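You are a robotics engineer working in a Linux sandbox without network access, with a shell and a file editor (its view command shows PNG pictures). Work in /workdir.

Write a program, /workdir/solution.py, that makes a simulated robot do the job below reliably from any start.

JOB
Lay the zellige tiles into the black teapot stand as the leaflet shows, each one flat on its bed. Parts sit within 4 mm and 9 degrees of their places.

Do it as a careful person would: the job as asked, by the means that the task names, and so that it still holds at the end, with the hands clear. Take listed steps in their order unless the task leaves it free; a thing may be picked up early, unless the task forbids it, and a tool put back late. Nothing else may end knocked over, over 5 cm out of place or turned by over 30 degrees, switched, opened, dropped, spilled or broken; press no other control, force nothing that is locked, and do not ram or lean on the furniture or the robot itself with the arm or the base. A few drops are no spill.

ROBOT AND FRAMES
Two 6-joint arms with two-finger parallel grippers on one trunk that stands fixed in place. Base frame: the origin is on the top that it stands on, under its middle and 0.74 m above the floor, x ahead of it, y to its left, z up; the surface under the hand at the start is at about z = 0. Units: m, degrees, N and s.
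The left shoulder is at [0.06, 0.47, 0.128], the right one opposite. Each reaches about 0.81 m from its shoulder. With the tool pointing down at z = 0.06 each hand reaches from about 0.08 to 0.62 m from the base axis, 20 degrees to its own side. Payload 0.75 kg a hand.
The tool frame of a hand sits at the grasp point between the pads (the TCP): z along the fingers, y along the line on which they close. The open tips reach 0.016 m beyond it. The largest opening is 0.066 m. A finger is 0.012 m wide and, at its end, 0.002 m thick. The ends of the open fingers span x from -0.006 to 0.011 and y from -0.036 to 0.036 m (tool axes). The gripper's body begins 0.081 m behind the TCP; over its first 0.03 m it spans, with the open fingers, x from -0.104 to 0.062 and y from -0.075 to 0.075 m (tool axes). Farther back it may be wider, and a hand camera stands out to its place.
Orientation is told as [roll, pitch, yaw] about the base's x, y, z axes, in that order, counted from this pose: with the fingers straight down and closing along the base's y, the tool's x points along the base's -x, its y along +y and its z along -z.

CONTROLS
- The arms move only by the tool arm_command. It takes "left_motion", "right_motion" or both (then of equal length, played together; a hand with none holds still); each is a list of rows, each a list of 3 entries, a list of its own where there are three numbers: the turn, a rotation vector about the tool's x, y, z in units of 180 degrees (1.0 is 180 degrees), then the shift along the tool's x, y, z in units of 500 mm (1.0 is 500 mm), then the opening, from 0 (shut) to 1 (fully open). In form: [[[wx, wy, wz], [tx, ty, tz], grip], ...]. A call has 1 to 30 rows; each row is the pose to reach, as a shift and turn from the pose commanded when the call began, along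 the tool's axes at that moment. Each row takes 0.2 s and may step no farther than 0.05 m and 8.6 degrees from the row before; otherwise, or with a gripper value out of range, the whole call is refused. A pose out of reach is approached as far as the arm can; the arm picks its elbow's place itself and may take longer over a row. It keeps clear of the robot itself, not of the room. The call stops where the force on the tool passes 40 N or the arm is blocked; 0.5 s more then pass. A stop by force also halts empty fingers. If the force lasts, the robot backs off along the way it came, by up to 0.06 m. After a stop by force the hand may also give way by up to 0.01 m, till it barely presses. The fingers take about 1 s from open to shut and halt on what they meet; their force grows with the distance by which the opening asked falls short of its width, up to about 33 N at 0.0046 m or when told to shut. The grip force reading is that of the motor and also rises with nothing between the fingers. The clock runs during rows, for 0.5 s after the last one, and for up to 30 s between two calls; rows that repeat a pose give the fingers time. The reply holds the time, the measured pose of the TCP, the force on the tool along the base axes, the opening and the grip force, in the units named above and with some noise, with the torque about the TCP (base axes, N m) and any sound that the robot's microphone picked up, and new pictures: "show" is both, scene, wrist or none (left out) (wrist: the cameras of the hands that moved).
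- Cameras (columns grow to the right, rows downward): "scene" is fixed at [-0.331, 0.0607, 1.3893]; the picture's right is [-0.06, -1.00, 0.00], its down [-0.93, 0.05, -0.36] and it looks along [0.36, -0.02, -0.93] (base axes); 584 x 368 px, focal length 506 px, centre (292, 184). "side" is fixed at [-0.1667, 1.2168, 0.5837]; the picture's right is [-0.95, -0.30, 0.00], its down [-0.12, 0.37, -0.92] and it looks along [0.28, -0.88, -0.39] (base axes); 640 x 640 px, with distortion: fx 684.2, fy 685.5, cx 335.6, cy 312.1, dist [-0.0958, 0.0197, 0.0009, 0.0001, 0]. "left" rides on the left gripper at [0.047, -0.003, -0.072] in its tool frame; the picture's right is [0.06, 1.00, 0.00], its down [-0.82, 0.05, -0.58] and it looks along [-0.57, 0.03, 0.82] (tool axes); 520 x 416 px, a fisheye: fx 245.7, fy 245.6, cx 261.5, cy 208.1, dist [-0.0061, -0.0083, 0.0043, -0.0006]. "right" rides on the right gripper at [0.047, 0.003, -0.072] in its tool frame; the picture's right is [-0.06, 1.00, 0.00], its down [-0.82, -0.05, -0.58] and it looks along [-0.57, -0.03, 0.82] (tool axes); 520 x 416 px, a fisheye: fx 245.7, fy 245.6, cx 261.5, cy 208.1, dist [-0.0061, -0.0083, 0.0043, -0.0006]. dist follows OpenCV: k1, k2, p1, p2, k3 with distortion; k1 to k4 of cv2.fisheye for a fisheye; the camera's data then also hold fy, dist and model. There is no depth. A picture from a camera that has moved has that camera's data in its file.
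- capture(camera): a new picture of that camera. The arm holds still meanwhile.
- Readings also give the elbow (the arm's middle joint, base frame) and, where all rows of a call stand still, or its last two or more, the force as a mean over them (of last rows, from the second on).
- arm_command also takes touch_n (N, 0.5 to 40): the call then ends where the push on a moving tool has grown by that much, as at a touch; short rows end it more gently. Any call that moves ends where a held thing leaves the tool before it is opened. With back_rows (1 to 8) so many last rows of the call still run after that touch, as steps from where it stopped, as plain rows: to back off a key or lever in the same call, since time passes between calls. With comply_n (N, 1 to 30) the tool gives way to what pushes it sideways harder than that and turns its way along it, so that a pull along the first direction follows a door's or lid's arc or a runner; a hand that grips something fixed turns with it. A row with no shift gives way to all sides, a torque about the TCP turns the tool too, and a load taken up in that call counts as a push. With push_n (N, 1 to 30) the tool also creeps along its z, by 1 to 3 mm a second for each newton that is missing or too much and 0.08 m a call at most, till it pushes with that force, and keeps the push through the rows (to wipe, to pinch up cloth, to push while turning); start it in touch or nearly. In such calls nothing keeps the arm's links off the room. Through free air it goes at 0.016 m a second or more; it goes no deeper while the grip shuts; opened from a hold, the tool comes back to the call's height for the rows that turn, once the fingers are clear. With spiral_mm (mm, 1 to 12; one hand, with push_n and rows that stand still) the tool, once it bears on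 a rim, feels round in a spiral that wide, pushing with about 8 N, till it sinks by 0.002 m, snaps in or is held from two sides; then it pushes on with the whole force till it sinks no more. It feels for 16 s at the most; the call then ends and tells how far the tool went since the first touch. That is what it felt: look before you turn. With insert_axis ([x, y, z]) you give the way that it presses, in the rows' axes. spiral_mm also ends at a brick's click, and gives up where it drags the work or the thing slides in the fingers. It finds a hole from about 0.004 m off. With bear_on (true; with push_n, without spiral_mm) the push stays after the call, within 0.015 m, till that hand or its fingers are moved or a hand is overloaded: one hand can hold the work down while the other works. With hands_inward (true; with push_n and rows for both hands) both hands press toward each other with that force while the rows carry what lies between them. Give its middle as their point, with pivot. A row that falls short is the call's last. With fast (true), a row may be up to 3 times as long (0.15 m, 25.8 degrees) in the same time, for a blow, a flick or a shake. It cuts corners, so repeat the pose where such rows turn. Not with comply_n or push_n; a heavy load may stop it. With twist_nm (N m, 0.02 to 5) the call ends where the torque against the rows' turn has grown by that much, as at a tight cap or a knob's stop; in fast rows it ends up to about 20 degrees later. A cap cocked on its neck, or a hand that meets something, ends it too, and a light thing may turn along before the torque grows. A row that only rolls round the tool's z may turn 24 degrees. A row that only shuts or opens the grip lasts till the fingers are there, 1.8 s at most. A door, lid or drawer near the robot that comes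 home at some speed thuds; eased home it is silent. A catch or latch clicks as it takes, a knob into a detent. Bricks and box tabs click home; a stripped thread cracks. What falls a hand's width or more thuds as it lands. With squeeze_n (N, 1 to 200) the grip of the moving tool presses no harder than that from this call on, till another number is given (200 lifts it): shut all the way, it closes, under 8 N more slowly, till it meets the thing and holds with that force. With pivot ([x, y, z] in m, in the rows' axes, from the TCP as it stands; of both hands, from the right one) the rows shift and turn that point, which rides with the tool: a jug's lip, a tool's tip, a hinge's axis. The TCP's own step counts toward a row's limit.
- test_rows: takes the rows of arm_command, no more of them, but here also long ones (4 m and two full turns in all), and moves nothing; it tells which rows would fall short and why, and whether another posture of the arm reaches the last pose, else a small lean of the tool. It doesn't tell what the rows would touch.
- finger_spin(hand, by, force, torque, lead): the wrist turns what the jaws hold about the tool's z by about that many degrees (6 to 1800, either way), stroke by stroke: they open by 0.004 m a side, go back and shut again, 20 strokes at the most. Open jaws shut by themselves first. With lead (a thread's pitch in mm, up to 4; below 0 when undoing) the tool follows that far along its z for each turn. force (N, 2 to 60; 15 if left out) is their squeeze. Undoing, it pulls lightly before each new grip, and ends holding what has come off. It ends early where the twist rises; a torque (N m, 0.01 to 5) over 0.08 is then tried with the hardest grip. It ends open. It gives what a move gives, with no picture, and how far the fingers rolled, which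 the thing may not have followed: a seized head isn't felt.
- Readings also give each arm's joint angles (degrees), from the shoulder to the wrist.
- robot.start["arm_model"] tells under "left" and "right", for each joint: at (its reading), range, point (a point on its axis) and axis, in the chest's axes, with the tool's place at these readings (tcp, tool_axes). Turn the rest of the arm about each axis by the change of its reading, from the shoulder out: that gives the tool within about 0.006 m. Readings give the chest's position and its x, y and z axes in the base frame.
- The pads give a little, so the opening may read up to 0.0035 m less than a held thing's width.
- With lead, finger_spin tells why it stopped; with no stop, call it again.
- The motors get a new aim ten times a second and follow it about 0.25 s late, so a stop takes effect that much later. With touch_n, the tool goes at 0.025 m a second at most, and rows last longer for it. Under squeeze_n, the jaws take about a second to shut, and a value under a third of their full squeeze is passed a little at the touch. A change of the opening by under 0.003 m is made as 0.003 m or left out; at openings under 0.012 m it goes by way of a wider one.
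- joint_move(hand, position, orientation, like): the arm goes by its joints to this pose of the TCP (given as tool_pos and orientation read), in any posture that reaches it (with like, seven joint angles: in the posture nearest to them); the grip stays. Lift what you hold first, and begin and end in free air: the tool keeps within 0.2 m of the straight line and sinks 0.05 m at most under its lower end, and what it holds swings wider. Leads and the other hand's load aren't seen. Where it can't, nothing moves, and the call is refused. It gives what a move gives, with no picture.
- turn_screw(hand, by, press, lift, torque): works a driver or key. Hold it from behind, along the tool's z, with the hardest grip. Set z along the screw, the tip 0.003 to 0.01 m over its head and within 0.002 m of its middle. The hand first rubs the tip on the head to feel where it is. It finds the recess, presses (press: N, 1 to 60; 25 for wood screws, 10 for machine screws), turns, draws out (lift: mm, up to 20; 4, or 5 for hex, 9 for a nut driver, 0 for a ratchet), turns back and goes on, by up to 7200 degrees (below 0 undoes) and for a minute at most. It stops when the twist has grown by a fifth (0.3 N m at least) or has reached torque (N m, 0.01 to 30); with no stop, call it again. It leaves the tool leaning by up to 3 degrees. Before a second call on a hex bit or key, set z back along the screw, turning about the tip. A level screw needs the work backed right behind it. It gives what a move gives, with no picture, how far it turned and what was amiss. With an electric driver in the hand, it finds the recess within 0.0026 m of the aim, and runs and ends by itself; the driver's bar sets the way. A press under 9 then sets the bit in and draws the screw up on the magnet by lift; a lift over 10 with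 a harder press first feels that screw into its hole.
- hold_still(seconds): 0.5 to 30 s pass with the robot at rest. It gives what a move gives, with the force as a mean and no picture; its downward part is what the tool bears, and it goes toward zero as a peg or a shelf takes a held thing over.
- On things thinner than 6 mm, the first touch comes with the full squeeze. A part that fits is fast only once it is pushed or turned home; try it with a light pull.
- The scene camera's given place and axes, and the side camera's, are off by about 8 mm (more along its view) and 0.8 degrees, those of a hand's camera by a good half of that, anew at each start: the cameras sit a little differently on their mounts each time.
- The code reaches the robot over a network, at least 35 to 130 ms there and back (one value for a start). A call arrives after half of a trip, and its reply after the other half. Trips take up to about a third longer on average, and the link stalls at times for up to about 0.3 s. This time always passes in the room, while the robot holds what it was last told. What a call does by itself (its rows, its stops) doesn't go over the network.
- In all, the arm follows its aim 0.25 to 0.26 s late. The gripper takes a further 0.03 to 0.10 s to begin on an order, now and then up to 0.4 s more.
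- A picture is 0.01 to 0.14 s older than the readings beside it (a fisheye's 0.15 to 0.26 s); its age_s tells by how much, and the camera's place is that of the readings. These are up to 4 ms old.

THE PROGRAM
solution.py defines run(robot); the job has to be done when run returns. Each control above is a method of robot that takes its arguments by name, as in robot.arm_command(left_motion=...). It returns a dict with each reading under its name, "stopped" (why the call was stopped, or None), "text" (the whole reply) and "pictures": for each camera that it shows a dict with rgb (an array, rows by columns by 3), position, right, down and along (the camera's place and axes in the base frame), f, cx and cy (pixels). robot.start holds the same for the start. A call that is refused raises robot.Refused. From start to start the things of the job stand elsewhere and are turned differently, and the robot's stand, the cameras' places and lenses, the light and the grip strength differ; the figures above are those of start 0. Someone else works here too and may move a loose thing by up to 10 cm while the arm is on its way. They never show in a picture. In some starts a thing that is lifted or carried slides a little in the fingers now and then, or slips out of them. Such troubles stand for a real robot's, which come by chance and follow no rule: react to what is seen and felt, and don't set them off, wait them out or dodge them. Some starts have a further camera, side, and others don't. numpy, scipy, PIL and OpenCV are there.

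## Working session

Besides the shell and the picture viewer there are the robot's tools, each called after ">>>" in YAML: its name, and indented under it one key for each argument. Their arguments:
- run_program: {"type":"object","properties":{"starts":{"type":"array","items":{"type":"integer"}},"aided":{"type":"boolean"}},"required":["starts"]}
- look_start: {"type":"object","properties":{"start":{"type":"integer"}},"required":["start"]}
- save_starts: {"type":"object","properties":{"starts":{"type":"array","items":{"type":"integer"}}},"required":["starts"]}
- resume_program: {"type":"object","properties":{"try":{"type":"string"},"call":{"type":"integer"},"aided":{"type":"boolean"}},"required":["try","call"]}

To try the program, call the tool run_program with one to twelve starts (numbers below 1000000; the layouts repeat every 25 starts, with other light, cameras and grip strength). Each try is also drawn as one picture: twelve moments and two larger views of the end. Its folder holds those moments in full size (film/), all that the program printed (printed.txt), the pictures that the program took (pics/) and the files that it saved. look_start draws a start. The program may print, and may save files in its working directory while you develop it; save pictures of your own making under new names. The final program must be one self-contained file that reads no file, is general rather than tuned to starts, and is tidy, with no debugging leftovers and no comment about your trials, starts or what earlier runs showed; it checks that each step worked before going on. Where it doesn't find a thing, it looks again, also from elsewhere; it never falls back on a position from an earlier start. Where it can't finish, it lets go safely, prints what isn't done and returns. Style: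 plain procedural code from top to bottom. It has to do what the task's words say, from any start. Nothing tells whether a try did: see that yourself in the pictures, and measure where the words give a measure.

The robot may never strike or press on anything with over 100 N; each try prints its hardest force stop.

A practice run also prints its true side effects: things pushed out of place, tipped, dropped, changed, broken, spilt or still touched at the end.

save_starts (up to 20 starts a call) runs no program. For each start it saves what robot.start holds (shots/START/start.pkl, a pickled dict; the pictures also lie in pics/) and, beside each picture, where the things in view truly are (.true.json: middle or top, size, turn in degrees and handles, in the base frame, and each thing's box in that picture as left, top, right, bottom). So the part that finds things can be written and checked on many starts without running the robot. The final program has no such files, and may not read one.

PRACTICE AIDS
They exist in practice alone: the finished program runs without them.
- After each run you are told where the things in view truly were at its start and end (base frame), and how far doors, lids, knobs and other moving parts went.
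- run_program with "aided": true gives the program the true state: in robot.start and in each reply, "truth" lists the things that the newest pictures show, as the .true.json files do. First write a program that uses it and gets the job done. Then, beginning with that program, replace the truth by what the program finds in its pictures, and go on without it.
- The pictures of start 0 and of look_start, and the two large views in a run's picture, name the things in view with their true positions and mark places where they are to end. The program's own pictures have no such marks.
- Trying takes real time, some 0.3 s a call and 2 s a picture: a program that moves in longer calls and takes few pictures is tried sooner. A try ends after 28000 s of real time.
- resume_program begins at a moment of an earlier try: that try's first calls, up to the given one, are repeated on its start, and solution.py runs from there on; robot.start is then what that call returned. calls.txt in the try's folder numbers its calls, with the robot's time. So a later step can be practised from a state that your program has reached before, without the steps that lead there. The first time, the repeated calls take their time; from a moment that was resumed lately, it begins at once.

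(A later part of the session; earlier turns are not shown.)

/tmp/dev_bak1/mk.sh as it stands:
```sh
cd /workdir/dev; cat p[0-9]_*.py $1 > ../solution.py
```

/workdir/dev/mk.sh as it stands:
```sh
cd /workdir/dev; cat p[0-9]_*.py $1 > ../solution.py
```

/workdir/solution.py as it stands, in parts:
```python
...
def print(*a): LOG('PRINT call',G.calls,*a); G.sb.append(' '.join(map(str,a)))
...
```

```bash
cd /workdir; grep -n "SEATED\|PRESS\|FETCH\|SEARCH\|rescue\|stray" runs/032_start114/log.txt | cut -c1-200; echo; grep -n "SEATED" runs/032_start118/log.txt | cut -c1-200 | head -40
```

```text
19:SEARCH white None
61: SEATED 1 True star 0 [-0.8  0.4 -0.9 -0.7 -0.1 -0.5] 0.89 106 s(-1.0,0.2,0d,z25,t0)
86: SEATED 1 True blue 292 [-0.1 -0.4 -0.2  0.1 -0.2 -0. ] 0.97 68 p(0.1,0.2,0d,z25,t0)
111: SEATED 1 True blue 202 [-1.1  0.2 -0.5 -0.1 -0.2 -0.4] 0.99 72 
136: SEATED 1 True blue 22 [ 0.4  1.2 -0.   0.  -0.1 -0. ] 0.96 67 p(0.4,2.4,1d,z25,t0)
161: SEATED 1 True blue 112 [-1.5 -0.4 -0.3 -0.  -0.1  0.1] 0.98 61 p(-1.3,-0.1,1d,z25,t0)
186: SEATED 1 True green 247 [ 0.   0.1 -0.2  0.1 -0.1 -0.2] 0.96 67 
211: SEATED 1 True green 68 [-0.1 -0.   0.2 -0.2  0.  -0.4] 0.95 67 p(0.4,0.7,1d,z25,t0)
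236: SEATED 1 True green 337 [-0.7 -0.7 -0.1 -0.   0.  -0.4] 0.97 67 p(-0.4,-0.5,1d,z25,t0)
261: SEATED 1 True green 158 [ 0.5  0.3 -0.3 -0.   0.1  0.3] 0.95 64 p(0.4,0.7,1d,z25,t0)
285: SEATED 1 True white 90 [ 1.4  0.8 -0.4 -0.  -0.2 -0.2] 0.86 62 d(1.1,1.6,0d,z25,t0)
309: SEATED 1 True white 315 [-2.1  1.3 -0.1  0.1  0.1  1.4] 0.99 65 d(-2.4,1.8,2d,z25,t0)
333: SEATED 1 True white 270 [ 1.1 -0.5 -0.4  0.  -0.1 -1. ] 0.89 65 d(0.7,-0.3,0d,z25,t0)
357: SEATED 1 True white 225 [ 0.6 -0.2 -0.2  0.  -0.1 -0.2] 0.92 71 d(0.0,-0.2,0d,z25,t0)
381: SEATED 1 True white 135 [ 0.4 -0.6 -0.4  0.1 -0.2  1.8] 0.87 63 d(0.6,-1.0,2d,z25,t0)
405: SEATED 1 True white 0 [-0.4  0.1 -0.3 -0.   0.1 -0.6] 0.93 61 d(-0.0,0.9,0d,z25,t0)
429: SEATED 1 True white 45 [ 1.  -0.4 -0.1  0.1  0.1  0.4] 0.99 65 d(1.7,0.9,1d,z25,t0)
453: SEATED 1 True white 180 [ 0.9  0.3 -0.5  0.1 -0.3 -0.3] 0.91 66 d(0.7,-0.3,0d,z25,t0)
460: SEATED 3 True star 0 [-1.3  1.7  0.5 -0.4 -0.2  1.6] 0.92 281 s(-1.5,2.4,2d,z25,t0)
461: SEATED 3 True blue 292 [ 0.3 -0.   0.4 -1.1  1.  -0.4] 0.91 158 p(0.1,0.2,0d,z25,t0)
462: SEATED 3 True blue 202 [-0.9  0.5  1.1  0.   1.3  0.2] 0.86 137 
463: SEATED 3 True blue 22 [-0.4  1.   1.1  0.3  0.3  0.3] 0.90 137 p(-0.1,1.6,1d,z25,t0)
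464: SEATED 3 True blue 112 [ 1.2 -0.5 -0.5 -0.9 -0.4  0.2] 0.89 161 p(1.5,0.4,1d,z25,t0)
465: SEATED 3 True green 247 [ 0.4 -0.  -0.1 -0.2 -0.3 -0.3] 0.99 181 
466: SEATED 3 True green 68 [ 0.5 -0.   0.2 -0.6  0.1 -0.1] 0.98 173 p(1.4,0.9,1d,z25,t0)
467: SEATED 3 False green 337 [-3.2  1.1  0.1 -2.1  0.8 -0.2] 0.95 188 p(-3.9,1.9,1d,z25,t0)
468: SEATED 3 True green 158 [ 0.2  0.   0.2 -1.4  1.1 -0. ] 0.85 155 p(0.6,-0.3,1d,z25,t0)
469: SEATED 3 True white 90 [ 1.1  0.7 -0.4  0.4 -0.2 -0. ] 0.97 189 d(1.1,1.6,0d,z25,t0)
470: SEATED 3 True white 315 [-1.4  1.1 -0.6  0.1 -1.4  1.2] 0.99 153 d(-2.4,1.8,2d,z25,t0)
471: SEATED 3 True white 270 [ 1.3 -0.7 -0.5  1.5  0.4 -0.6] 0.96 153 d(0.7,-0.3,0d,z25,t0)
472: SEATED 3 True white 225 [ 0.6 -0.1 -0.3  2.1 -1.1 -0. ] 0.99 199 d(0.0,-0.2,0d,z25,t0)
473: SEATED 3 True white 135 [-0.2 -0.7 -0.3 -1.8  0.5  1.2] 0.90 150 d(0.6,-1.0,2d,z25,t0)
474: SEATED 3 True white 0 [-0.1 -0.   0.  -2.  -0.4 -0.4] 0.96 175 d(-0.0,0.9,0d,z25,t0)
475: SEATED 3 True white 45 [ 1.2 -0.   0.1 -0.3 -0.7  0.6] 0.99 132 d(1.7,0.9,1d,z25,t0)
476: SEATED 3 True white 180 [ 0.4  0.2  0.2  0.5 -0.6 -0.4] 0.97 128 d(0.7,-0.3,0d,z25,t0)
478:SEARCH green [ 0.3 -0. ]
479: rescue green [276.5 -11.6]
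486: SEATED 6 False green 337 [-3.3  1.  -0.3 -0.2  0.2 -0.1] 0.93 286 p(-3.9,1.9,1d,z25,t0)
487:   stray green [273.4  -9.8  25.5] r 44 tilt 0 score 3663 share 0.77 truth peta err [ 0.3 -1.1  0.5] tilt 0
488:   stray green [273.9  -9.8  26.2] r 44 tilt 0 score 3687 share 0.77 truth peta err [ 0.8 -1.2  1.2] tilt 0
489:   stray green [273.6  -9.7  25.8] r 44 tilt 2 score 3660 share 0.79 truth peta err [ 0.5 -1.   0.8] tilt 0
490: SEATED 6 False green 337 [-3.3  1.  -0.3 -0.2  0.2 -0.1] 0.93 286 p(-3.9,1.9,1d,z25,t0)
491:FETCH None
492:PRESS home [ 3.  -1.7]
494: rescue -> True
495:SEARCH green [ 0.3 -0. ]
496: rescue green [273.4  -9.5]
503: SEATED 6 True green 337 [-2.1  2.  -0.5  0.3 -0.6 -0. ] 0.90 279 p(-2.1,3.3,1d,z25,t0)
504: rescue -> True
511: SEATED 3 True star 0 [-1.2  1.3  0.3  0.5  0.4  1.4] 0.95 289 s(-1.5,2.4,2d,z25,t0)
512: SEATED 3 True blue 292 [ 0.5 -0.5  0.6  0.3  1.7 -0.5] 0.91 161 p(0.1,0.2,0d,z25,t0)
513: SEATED 3 True blue 202 [-1.   0.4  1.1  0.8  1.7  0.1] 0.90 143 
514: SEATED 3 True blue 22 [-0.4  0.5  1.1  0.   0.8  0.1] 0.88 133 p(-0.1,1.6,1d,z25,t0)
515: SEATED 3 True blue 112 [ 0.8 -0.6  0.3  0.1  0.2 -0.1] 0.93 168 p(1.5,0.4,1d,z25,t0)
516: SEATED 3 True green 247 [ 0.7 -0.  -0.2 -0.7  0.2 -0.5] 0.98 180 
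517: SEATED 3 True green 68 [ 0.2 -0.3  0.4 -0.9  0.3 -0.3] 0.98 170 p(1.4,0.9,1d,z25,t0)
518: SEATED 3 True green 158 [ 0.1 -0.1  0.3 -0.3  1.1 -0.2] 0.82 148 p(0.6,-0.3,1d,z25,t0)
519: SEATED 3 True white 90 [ 0.7  0.4  0.1 -0.5 -0.8 -0.2] 1.00 197 d(1.1,1.6,0d,z25,t0)
520: SEATED 3 True white 315 [-1.2  0.6 -0.3  0.   0.1  1.2] 1.00 153 d(-2.4,1.8,2d,z25,t0)
521: SEATED 3 True white 270 [ 1.5 -0.9 -0.4  0.8  0.1 -0.9] 0.97 154 d(0.7,-0.3,0d,z25,t0)
522: SEATED 3 True white 225 [ 0.8 -0.1 -0.7  1.6 -0.9 -0.4] 0.97 196 d(0.0,-0.2,0d,z25,t0)
523: SEATED 3 True white 135 [-0.5 -0.8 -0.2 -1.6 -0.1  1.3] 0.97 175 d(0.6,-1.0,2d,z25,t0)
524: SEATED 3 True white 0 [ 0.8  0.3 -0.3 -0.7 -0.3 -0.2] 0.99 179 d(0.2,1.8,1d,z25,t0)
525: SEATED 3 True white 45 [ 1.1 -0.4  0.3 -0.9 -0.8  0.4] 1.00 132 d(1.7,0.9,1d,z25,t0)
526: SEATED 3 True white 180 [ 0.5  0.2 -0.1  0.5 -0.4 -0.6] 0.99 130 d(0.7,-0.3,0d,z25,t0)
527: SEATED 3 True green 337 [-2.   1.7 -0.  -0.1 -0.2 -0.2] 0.96 167 p(-2.1,3.3,1d,z25,t0)

57: SEATED 1 True star 0 [-0.8  0.1 -1.1 -0.4 -0.2 -0.9] 0.91 108 s(-1.0,-0.0,0d,z25,t0)
82: SEATED 1 True blue 292 [-0.9  0.6 -0.1  0.1 -0.1 -0. ] 1.00 68 p(-0.7,1.0,0d,z25,t0)
107: SEATED 1 True blue 112 [ 0.2 -0.5 -0.5  0.1 -0.1  0.3] 0.94 62 
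132: SEATED 1 True blue 202 [ 0.2  0.3  0.3 -0.1  0.1  0.2] 0.92 67 p(0.2,0.6,1d,z25,t0)
176: SEATED 1 True blue 22 [-1.3  1.9  0.   0.1 -0.   0.3] 0.94 62 p(-1.3,2.3,0d,z25,t0)
201: SEATED 1 True green 158 [ 0.8 -1.  -0.4  0.1  0.  -0.2] 0.95 62 
226: SEATED 1 True green 247 [ 0.6 -0.1 -0.1 -0.   0.1  0. ] 0.97 60 p(0.6,0.1,-0d,z25,t0)
251: SEATED 1 True green 337 [-1.2  0.7 -0.1 -0.   0.1 -0.1] 0.99 67 p(-1.1,1.6,1d,z25,t0)
276: SEATED 1 True green 68 [-1.3  0.   0.2 -0.1  0.1 -0.5] 0.99 67 p(-0.7,0.6,0d,z25,t0)
300: SEATED 1 True white 135 [ 1.8 -0.3 -0.4  0.1 -0.1 -1. ] 0.93 64 d(1.6,0.3,0d,z25,t0)
324: SEATED 1 True white 270 [ 1.3  0.4 -0.4  0.1 -0.3 -0.8] 0.88 64 d(0.5,1.0,0d,z25,t0)
354: SEATED 1 True white 315 [-2.9  1.  -0.5 -0.1  0.4  0.3] 0.96 63 d(-3.4,1.0,2d,z25,t0)
378: SEATED 1 True white 225 [ 0.2  0.9 -0.4 -0.  -0.1  0.2] 0.87 63 d(-0.5,1.0,-0d,z25,t0)
402: SEATED 1 True white 90 [ 1.   0.3 -0.4 -0.1 -0.3  0.4] 0.87 64 d(0.5,0.0,0d,z25,t0)
426: SEATED 1 True white 180 [ 0.3  0.3 -0.3 -0.1 -0.2  0.1] 0.99 65 d(0.5,1.0,1d,z25,t0)
450: SEATED 1 True white 45 [ 1.9  0.8 -0.2  0.1  0.  -0.1] 0.99 65 d(1.6,0.3,-0d,z25,t0)
474: SEATED 1 True white 0 [-0.5  1.5 -0.4 -0.2  0.3 -0.4] 0.98 64 d(-0.5,2.0,1d,z25,t0)
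481: SEATED 3 True star 0 [-0.9 -0.8  0.1  0.4 -0.6 -0. ] 0.95 307 s(-1.0,-0.0,0d,z25,t0)
482: SEATED 3 True blue 292 [-1.  -0.6  1.4  1.4  1.   1.4] 0.90 157 p(-1.1,0.1,2d,z25,t0)
483: SEATED 3 True blue 112 [-0.3 -0.1  1.  -1.6  2.3 -0.6] 0.91 160 
484: SEATED 3 True blue 202 [ 0.8  1.1  0.3 -0.7  1.3  0.1] 0.75 144 p(0.6,1.6,1d,z25,t0)
485: SEATED 3 True blue 22 [-1.6  0.3  0.9  1.6  1.9  0.6] 0.84 154 p(-1.6,1.4,2d,z25,t0)
486: SEATED 3 True green 158 [ 0.5 -1.   0.3 -0.5  0.9 -0.3] 0.87 138 
487: SEATED 3 True green 247 [ 0.3 -0.3  0.2 -1.9  0.8 -0.5] 0.98 172 p(0.6,0.1,-0d,z25,t0)
488: SEATED 3 True green 337 [-1.9  0.7  0.5  1.2  0.2 -0.3] 0.98 149 p(-1.1,1.6,1d,z25,t0)
489: SEATED 3 True green 68 [-1.2  0.   0.2  0.1 -0.1 -0.6] 0.99 172 p(-0.7,0.6,0d,z25,t0)
490: SEATED 3 True white 135 [ 1.3 -0.4 -0.7  0.1 -0.6 -0.7] 0.97 195 d(1.6,0.3,0d,z25,t0)
491: SEATED 3 True white 270 [ 0.7  0.2 -0.3  0.3 -1.  -0.6] 0.95 189 d(0.5,1.0,0d,z25,t0)
492: SEATED 3 True white 315 [-3.1  0.1  0.2  0.7 -0.5  1. ] 0.99 131 d(-3.4,1.0,2d,z25,t0)
493: SEATED 3 True white 225 [ 0.4  0.5 -1.4  0.1 -1.  -0.7] 0.95 209 d(-0.5,1.0,-0d,z25,t0)
494: SEATED 3 True white 90 [ 0.2  0.  -0.3 -1.  -0.9 -0.9] 0.99 175 d(0.5,0.0,0d,z25,t0)
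495: SEATED 3 True white 180 [ 0.4  1.  -0.8  0.1  0.4  0.4] 0.99 131 d(0.5,1.0,1d,z25,t0)
496: SEATED 3 True white 45 [ 0.9  0.1 -0.3 -0.6 -1.4 -0.8] 1.00 154 d(1.6,0.3,-0d,z25,t0)
497: SEATED 3 True white 0 [-0.8  0.7  0.   1.1 -0.3  0.1] 0.94 184 d(-0.5,2.0,1d,z25,t0)
```

```bash
cd /workdir; sed -n 286,309p runs/032_start114/log.txt | cut -c1-200; echo; sed -n 325,354p runs/032_start118/log.txt | cut -c1-200
```

```text
PLAN white left cost 0.2 [211.  185.1  16. ] yaw 19 w 20 pitch 0 lean 0 direct True room 136
  pic 87 call 411 t=636 left tips [211.8 184.7  55.2] open 34.6
    settle z 22.9 True 1 [-0.5 -0.1 -1.4  0.1  0.1 -0.3] F [-0.7, -1.3, 2.5]
  pic 88 call 414 t=638 left tips [212.2 186.9  24.1] open 34.6
    settle z 18.7 True 1 [-0.8 -0.5 -0.4 -0.2 -0.1  0.3] F [0.5, -1.3, 3.7]
    settle z 8.7 True 1 [ 0.4  0.2  0.5 -0.2 -0.4  0.3] F [0.6, -1.2, 2.6]
 take True [-0.8 -0.  -1.7  0.  -0.6 -0. ] 18.5
  pic 89 call 421 t=650 left tips [284.9 -37.4  52.9] open 18.5
   held d [ 0.1 -0.  -0.4 -0.2 -0.2 -0.1] 0.96 n7 tile [285.4 -38.2  60.9]
   stand d [ 0.7 -0.1 -1.  -0.  -0.4  0.1] 0.72 314
    settle z 46.4 True 2 [ 1.  -2.   1.3 -0.4 -0.7 -0.3] F [-6.4, 12.0, -1.9]
    settle z 37.1 True 1 [ 0.4 -0.5  1.   0.1 -0.3 -0.3] F [2.6, -4.5, 1.2]
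  pic 90 call 425 t=656 left tips [285.1 -37.8  36. ] open 18.5
   held d [-0.1 -0.   0.2  0.1  0.1  0.1] 0.91 n7 tile [285.6 -38.7  43.8]
   stand d [-0.2  0.2  0.2  0.1  0.2  0.2] 0.7 253
    settle z 36.9 True 6 [ 1.   1.2  0.4  0.1 -0.3 -0.2] F [5.5, -11.0, -1.0]
  pic 91 call 432 t=667 left tips [277.8 -34.7  36.7] open 18.5
   held d [-0.  0. -0. -0. -0.  0.] 0.93 n7 tile [278.4 -35.6  44.5]
   stand d [-0.3 -0.3 -0.   0.1  0.   0. ] 0.59 227
    settle z 36.2 True 6 [-0.2 -0.4 -0.7 -0.1  0.1  0. ] F [2.3, -4.4, -1.4]
    settle z 34.3 False 3 [ 0.2 -1.5  1.6 -0.5 -0.   0. ] F [2.0, -2.9, -2.0]
  pic 92 call 445 t=684 left tips [277.7 -32.4  55.6] open 65.5
   stand d [ 0.3  0.1 -0.3 -0.2 -0.1 -0.2] 0.66 315
 SEATED 1 True white 315 [-2.1  1.3 -0.1  0.1  0.1  1.4] 0.99 65 d(-2.4,1.8,2d,z25,t0)

PLAN white left cost 0.2 [280.3 321.4  16. ] yaw 54 w 20 pitch 0 lean 0 direct True room 76
  pic 96 call 448 t=702 left tips [281.1 321.8  52.4] open 34.4
    settle z 23.2 True 1 [-0.5  0.5 -1.2  0.   0.2 -0.4] F [1.1, 0.5, 2.9]
  pic 97 call 451 t=705 left tips [280.3 320.9  24.3] open 34.4
    settle z 19.3 True 1 [ 0.4  0.7  0.5 -0.4 -0.5 -0.2] F [-0.7, 0.2, 2.7]
    settle z 9.3 True 2 [ 0.3 -0.2 -0.7 -0.2  0.1  0.3] F [0.4, 0.3, 2.9]
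 take True [ 0.2 -0.   0.1 -0.   0.4 -0. ] 18.4
  pic 98 call 459 t=719 left tips [315.6  -6.5  54.3] open 18.4
   held d [ 0.  -0.1  0.2  0.   0.   0.2] 0.95 n7 tile [315.4  -6.3  60. ]
   stand d [ 0.4  0.4  0.   0.1 -0.1  0.2] 0.63 283
    settle z 49.4 True 3 [-0.2 -0.2  0.1 -0.2 -0.   0.5] F [-5.1, 7.9, -0.5]
    settle z 40.1 True 2 [-0.3 -1.   1.1 -0.1  0.1 -0.1] F [-5.8, 9.2, -1.3]
  pic 99 call 465 t=728 left tips [316.9  -5.6  39.1] open 18.4
   held d [-0.   0.1 -0.3 -0.1 -0.1 -0.2] 0.89 n7 tile [316.7  -5.3  45. ]
   stand d [ 0.7  0.1 -0.1 -0.3  0.6 -0.3] 0.64 300
    settle z 39.1 True 2 [-0.2 -1.2  1.  -0.8 -0.2 -0.1] F [5.6, -12.6, -1.8]
  pic 100 call 468 t=732 left tips [311.9   0.6  38.2] open 18.4
   held d [ 0.2 -0.  -0.2 -0.1 -0.1  0.1] 0.98 n7 tile [311.7   1.   44.4]
   stand d [ 0.1  0.1 -0.   0.1 -0.1 -0. ] 0.62 286
    settle z 38.2 True 1 [-0.2 -0.5 -0.2 -0.3 -0.1 -0.1] F [5.6, -10.4, -0.5]
    settle z 34.6 False 3 [ 0.   0.7 -3.3  0.1 -0.  -0.1] F [-1.4, 2.8, -3.7]
    settle z 38.8 True 0 [ 0.   0.8  0.9  0.1 -0.  -0.1] F [-1.4, 2.8, -3.7]
  pic 101 call 473 t=738 left tips [312.   -1.8  38.1] open 18.4
   held d [-0.3  0.1  0.3  0.1  0.1 -0. ] 0.92 n7 tile [311.9  -1.5  44.1]
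   stand d [-0.3 -0.3  0.2  0.1 -0.3  0.1] 0.61 276
    settle z 38.8 True 2 [ 0.6 -0.5  1.  -0.2 -0.7 -0.1] F [2.9, -4.3, -2.2]
    settle z 35.0 True 3 [ 1.4 -1.4  1.2 -0.1 -0.7 -0. ] F [0.5, -0.4, -3.0]
  pic 102 call 482 t=750 left tips [308.4   0.8  61.6] open 65.4
   stand d [-0.5 -0.  -0.4  0.1 -0.4  0.1] 0.69 421
 SEATED 1 True white 315 [-2.9  1.  -0.5 -0.1  0.4  0.3] 0.96 63 d(-3.4,1.0,2d,z25,t0)
```

```bash
cd /workdir/dev; sh mk.sh; cat > lint.py <<'EOF'
import ast,re,collections,builtins,sys
src=open('/workdir/solution.py').read(); t=ast.parse(src)
W=int(sys.argv[1]) if len(sys.argv)>1 else 140
for i,l in enumerate(src.split('\n'),1):
    if len(l)>W: print('LONG',i,len(l),l.strip()[:70])
    if l!=l.rstrip(): print('TRAIL',i)
loads=collections.Counter(n.id for n in ast.walk(t) if isinstance(n,ast.Name) and isinstance(n.ctx,ast.Load))
top=set()
for n in t.body:
    if isinstance(n,(ast.FunctionDef,ast.ClassDef)): names=[n.name]
    elif isinstance(n,ast.Assign): names=[x.id for tg in n.targets for x in ast.walk(tg) if isinstance(x,ast.Name)]
    elif isinstance(n,(ast.Import,ast.ImportFrom)): names=[a.asname or a.name for a in n.names]
    else: names=[]
    for x in names:
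        if x in top: print('DUP',x)
        top.add(x)
        if not loads[x]: print('UNUSED',x)
for f in [n for n in t.body if isinstance(n,ast.FunctionDef)]:
    st={n.id for n in ast.walk(f) if isinstance(n,ast.Name) and isinstance(n.ctx,ast.Store)}|{a.arg for n in ast.walk(f) if isinstance(n,ast.arguments) for a in n.args+([n.vararg] if n.vararg else [])+([n.kwarg] if n.kwarg else [])}
    st|={n.name for n in ast.walk(f) if isinstance(n,(ast.FunctionDef,ast.ExceptHandler)) and n is not f and n.name}
    ld={n.id for n in ast.walk(f) if isinstance(n,ast.Name) and isinstance(n.ctx,ast.Load)}
    for x in st-ld-{'_'}: print('UNUSED LOCAL',f.name,x)
    for x in ld-st-top-set(dir(builtins)): print('UNDEFINED',f.name,x)
    for x in st&top: print('SHADOW',f.name,x)
attrs=collections.Counter(n.attr for n in ast.walk(t) if isinstance(n,ast.Attribute) and isinstance(n.ctx,ast.Load))
for n in ast.walk(t):
    if isinstance(n,ast.Call) and getattr(n.func,'id','')=='SimpleNamespace':
        for k in n.keywords:
            if k.arg and not attrs[k.arg]: print('UNUSED FIELD',k.arg)
L=src.split('\n')
for i,l in enumerate(L):
    if l.startswith('# -----') and not(L[i-1]=='' and L[i-2]=='' and L[i-3]!=''): print('BLANKS',i+1,l[-30:])
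print(len(L),'lines')
EOF
python lint.py 130; grep -n "no clear way" -B12 ../runs/032_start133/log.txt | grep -v NOTE | cut -c1-170 | head -20
```

```text
LONG 113 134 # The same for a glaze against the clay below it. Brightness will not 
LONG 139 155 edges = [(TIP_FRONT, KNUCKLE), (TIP_REAR, ROOT_REAR), (TIP_OUTER, BACK
LONG 140 136 points = np.concatenate([a + np.linspace(0, 1, 8)[:, None] ** 2 * (b -
LONG 238 133 spots = pixels[:, None, None] + normal[:, None, None] * steps[:, None]
LONG 410 135 fit = best_fit(fit_stand(view, laid, ring @ flat(0, 0, 0, yaw), spread
LONG 427 131 half, across, up = LEAFLET_WIDTH / 2, np.linspace(-0.48, 0.48, 30) * L
LONG 481 132 shoulder = np.arctan2(np.hypot(*wrist[:2]), wrist[2]) - np.arctan2(FOR
LONG 622 137 aims = rows_between(arm, arm.aim, aim_for(arm, joints_for(arm, goal) i
LONG 628 135 return np.hypot(*error[:2]) < across and abs(error[2]) < up and np.hyp
LONG 650 133 # Rounded blocks (x, y, half length, half width, top, corner radius, l
LONG 671 145 beyond = np.c_[z * np.sin(LEAFLET_LEAN) - x * np.cos(LEAFLET_LEAN), np
LONG 672 151 drums = np.array([(0, 0, 9, 3 * MM), (*world.stand[:2, 3], STAND_RADIU
LONG 795 134 result.append((project(view, apply(view.pose @ inv(camera) @ stand, RI
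LONG 799 135 x = least_squares(lambda x: np.concatenate(misses(x) + [x / spread]), 
LONG 848 139 # Where the fingertips go for a survey (x, y on the arm's own side) an
LONG 865 144 return {kind: mask & seen for kind, mask in masks.items()}, (more_g > 
LONG 885 136 return fit_tile(view, kind, pose, [2 * slack, 2 * slack, height_slack,
LONG 969 132 if any(unaccounted(world, kind) > 0 for kind in SLOTS) and in_range(ar
LONG 985 151 END_GRIPS = {kind: [(yaw, np.ptp(outline[:, 0]), 0, 9 * MM) for yaw in
LONG 986 140 TILTS = sorted(itertools.product(np.array([0, -10, 10, -22, 22, -32, 3
LONG 1016 133 for other in world.loose if other is not tile and gap(other.pose, T) <
LONG 1022 137 """The free slot that the arm serves best with the tool at this pose i
LONG 1033 134 """The tool's pose, at the origin, for letting go of a tile on the tab
LONG 1045 149 onward = [(other, grip, min(best_slot(world, other, kind, grip_pose(gr
LONG 1052 140 cost = 40 * max(0, 0.085 - room) + gap(place, tool_pose(arm)) + gap(pl
LONG 1056 134 cost += min(last + min(strain(world, other, pose @ grip_pose(grip), gr
LONG 1098 133 """The pose of a tile in its slot's frame, by the edges that the rim a
LONG 1139 132 views = list(itertools.islice(filter(None, (look_at_stand(world, arm, 
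LONG 1160 134 LOOKS = {"wood": (0, 0, 0, 0.025, 0.09, 0.3), "rim": (-0.04, 0.55, -0.
LONG 1174 139 parts = [(at_height(points, -depth * MM), normals * side * height * MM
LONG 1181 139 disc, recess = (apply(world.stand, at_height(outline, 0))[:, :2] for o
LONG 1183 140 for kind, pose in [(kind, world.stand @ pose) for kind, pose in world.
LONG 1186 144 layers = [(z, outlines, material) for outlines, low, high, material in
LONG 1190 132 cv2.fillPoly(canvas, [np.round(8 * corners).astype(np.int32) for corne
LONG 1215 134 colour = np.log((rgb + 8) / (np.median(rgb[seen & (materials == 0)], 0
LONG 1219 148 maps = np.array([np.clip((likeness(material, shade) - known) / 3, -1, 
LONG 1224 135 cells = np.clip((on_table(evidence.eye, points) - evidence.corner) / e
LONG 1242 132 return gains.sum(1) * (1 - 0.25 * np.minimum(off_a_face, 20 * DEG)) - 
LONG 1246 133 """Which places a fallen tile is worth seeking at: the workable ones, 
LONG 1255 141 votes = sum(cv2.GaussianBlur(np.maximum(evidence.maps[:2].max(0), 0), 
LONG 1267 135 turns = Rotation.concatenate([Rotation.random(1500, random), Rotation.
LONG 1277 136 turns, places = turns[parents] * flip * Rotation.from_rotvec(15 * DEG 
LONG 1282 144 return SimpleNamespace(kind=kind, pose=frame(places[best], turns[best]
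LONG 1323 138 if not can_reach(arm, [shifted(goal, z=20 * MM), goal] + [shifted(goal
LONG 1481 133 cost = grip_cost + righting_cost(stray.kind, in_tile) + 2 * abs(pitch)
LONG 1486 132 options.append(SimpleNamespace(cost=cost + extra + 16 * max(0, 1 - roo
LONG 1694 133 world = SimpleNamespace(robot=robot, arms=[make_arm(robot, name) for n
UNUSED run
SHADOW in_sight rise
UNUSED LOCAL close_on world
BLANKS 143 -- cameras and outline fitting
BLANKS 440 --------------------- the arms
BLANKS 767 , and the arms' errors from it
BLANKS 1081 ---------- checking the mosaic
BLANKS 1284 ----- taking and laying a tile
1719 lines
237-    settle z 35.8 True 1 [-0.4 -0.3  1.   0.7  0.3  0.2] F [0.7, -3.8, 2.0]
238-    settle z 29.6 True 1 [ 0.5  0.5 -0.6  0.9  0.1  0.4] F [0.1, -1.4, 2.1]
239-    settle z 25.5 True 1 [-0.3  0.6  0.5  0.8  0.   0.3] F [-0.3, 0.0, 1.9]
240-  pic 72 call 344 t=510 left tips [247.4 -80.4  60.9] open 65.8
241-   stand d [ 0.1  0.1  0.  -0.1 -0.2  0.1] 0.78 619
242- SEATED 1 True green 158 [-0.1 -0.2 -0.4  0.3  0.  -1. ] 0.89 62 p(-0.7,-0.2,-0d,z25,t0)
243-PLAN green right cost 6.3 [ 198.8 -564.3   15.2] yaw -113 w 22 pitch 0 lean 0 direct True room 1
249:PRINT call 351 Setback: the right arm has no clear way.
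250-PLAN green right cost 6.4 [ 198.8 -564.3   15.2] yaw -113 w 22 pitch 0 lean 0 direct True room 1
256:PRINT call 356 Setback: the right arm has no clear way.
```

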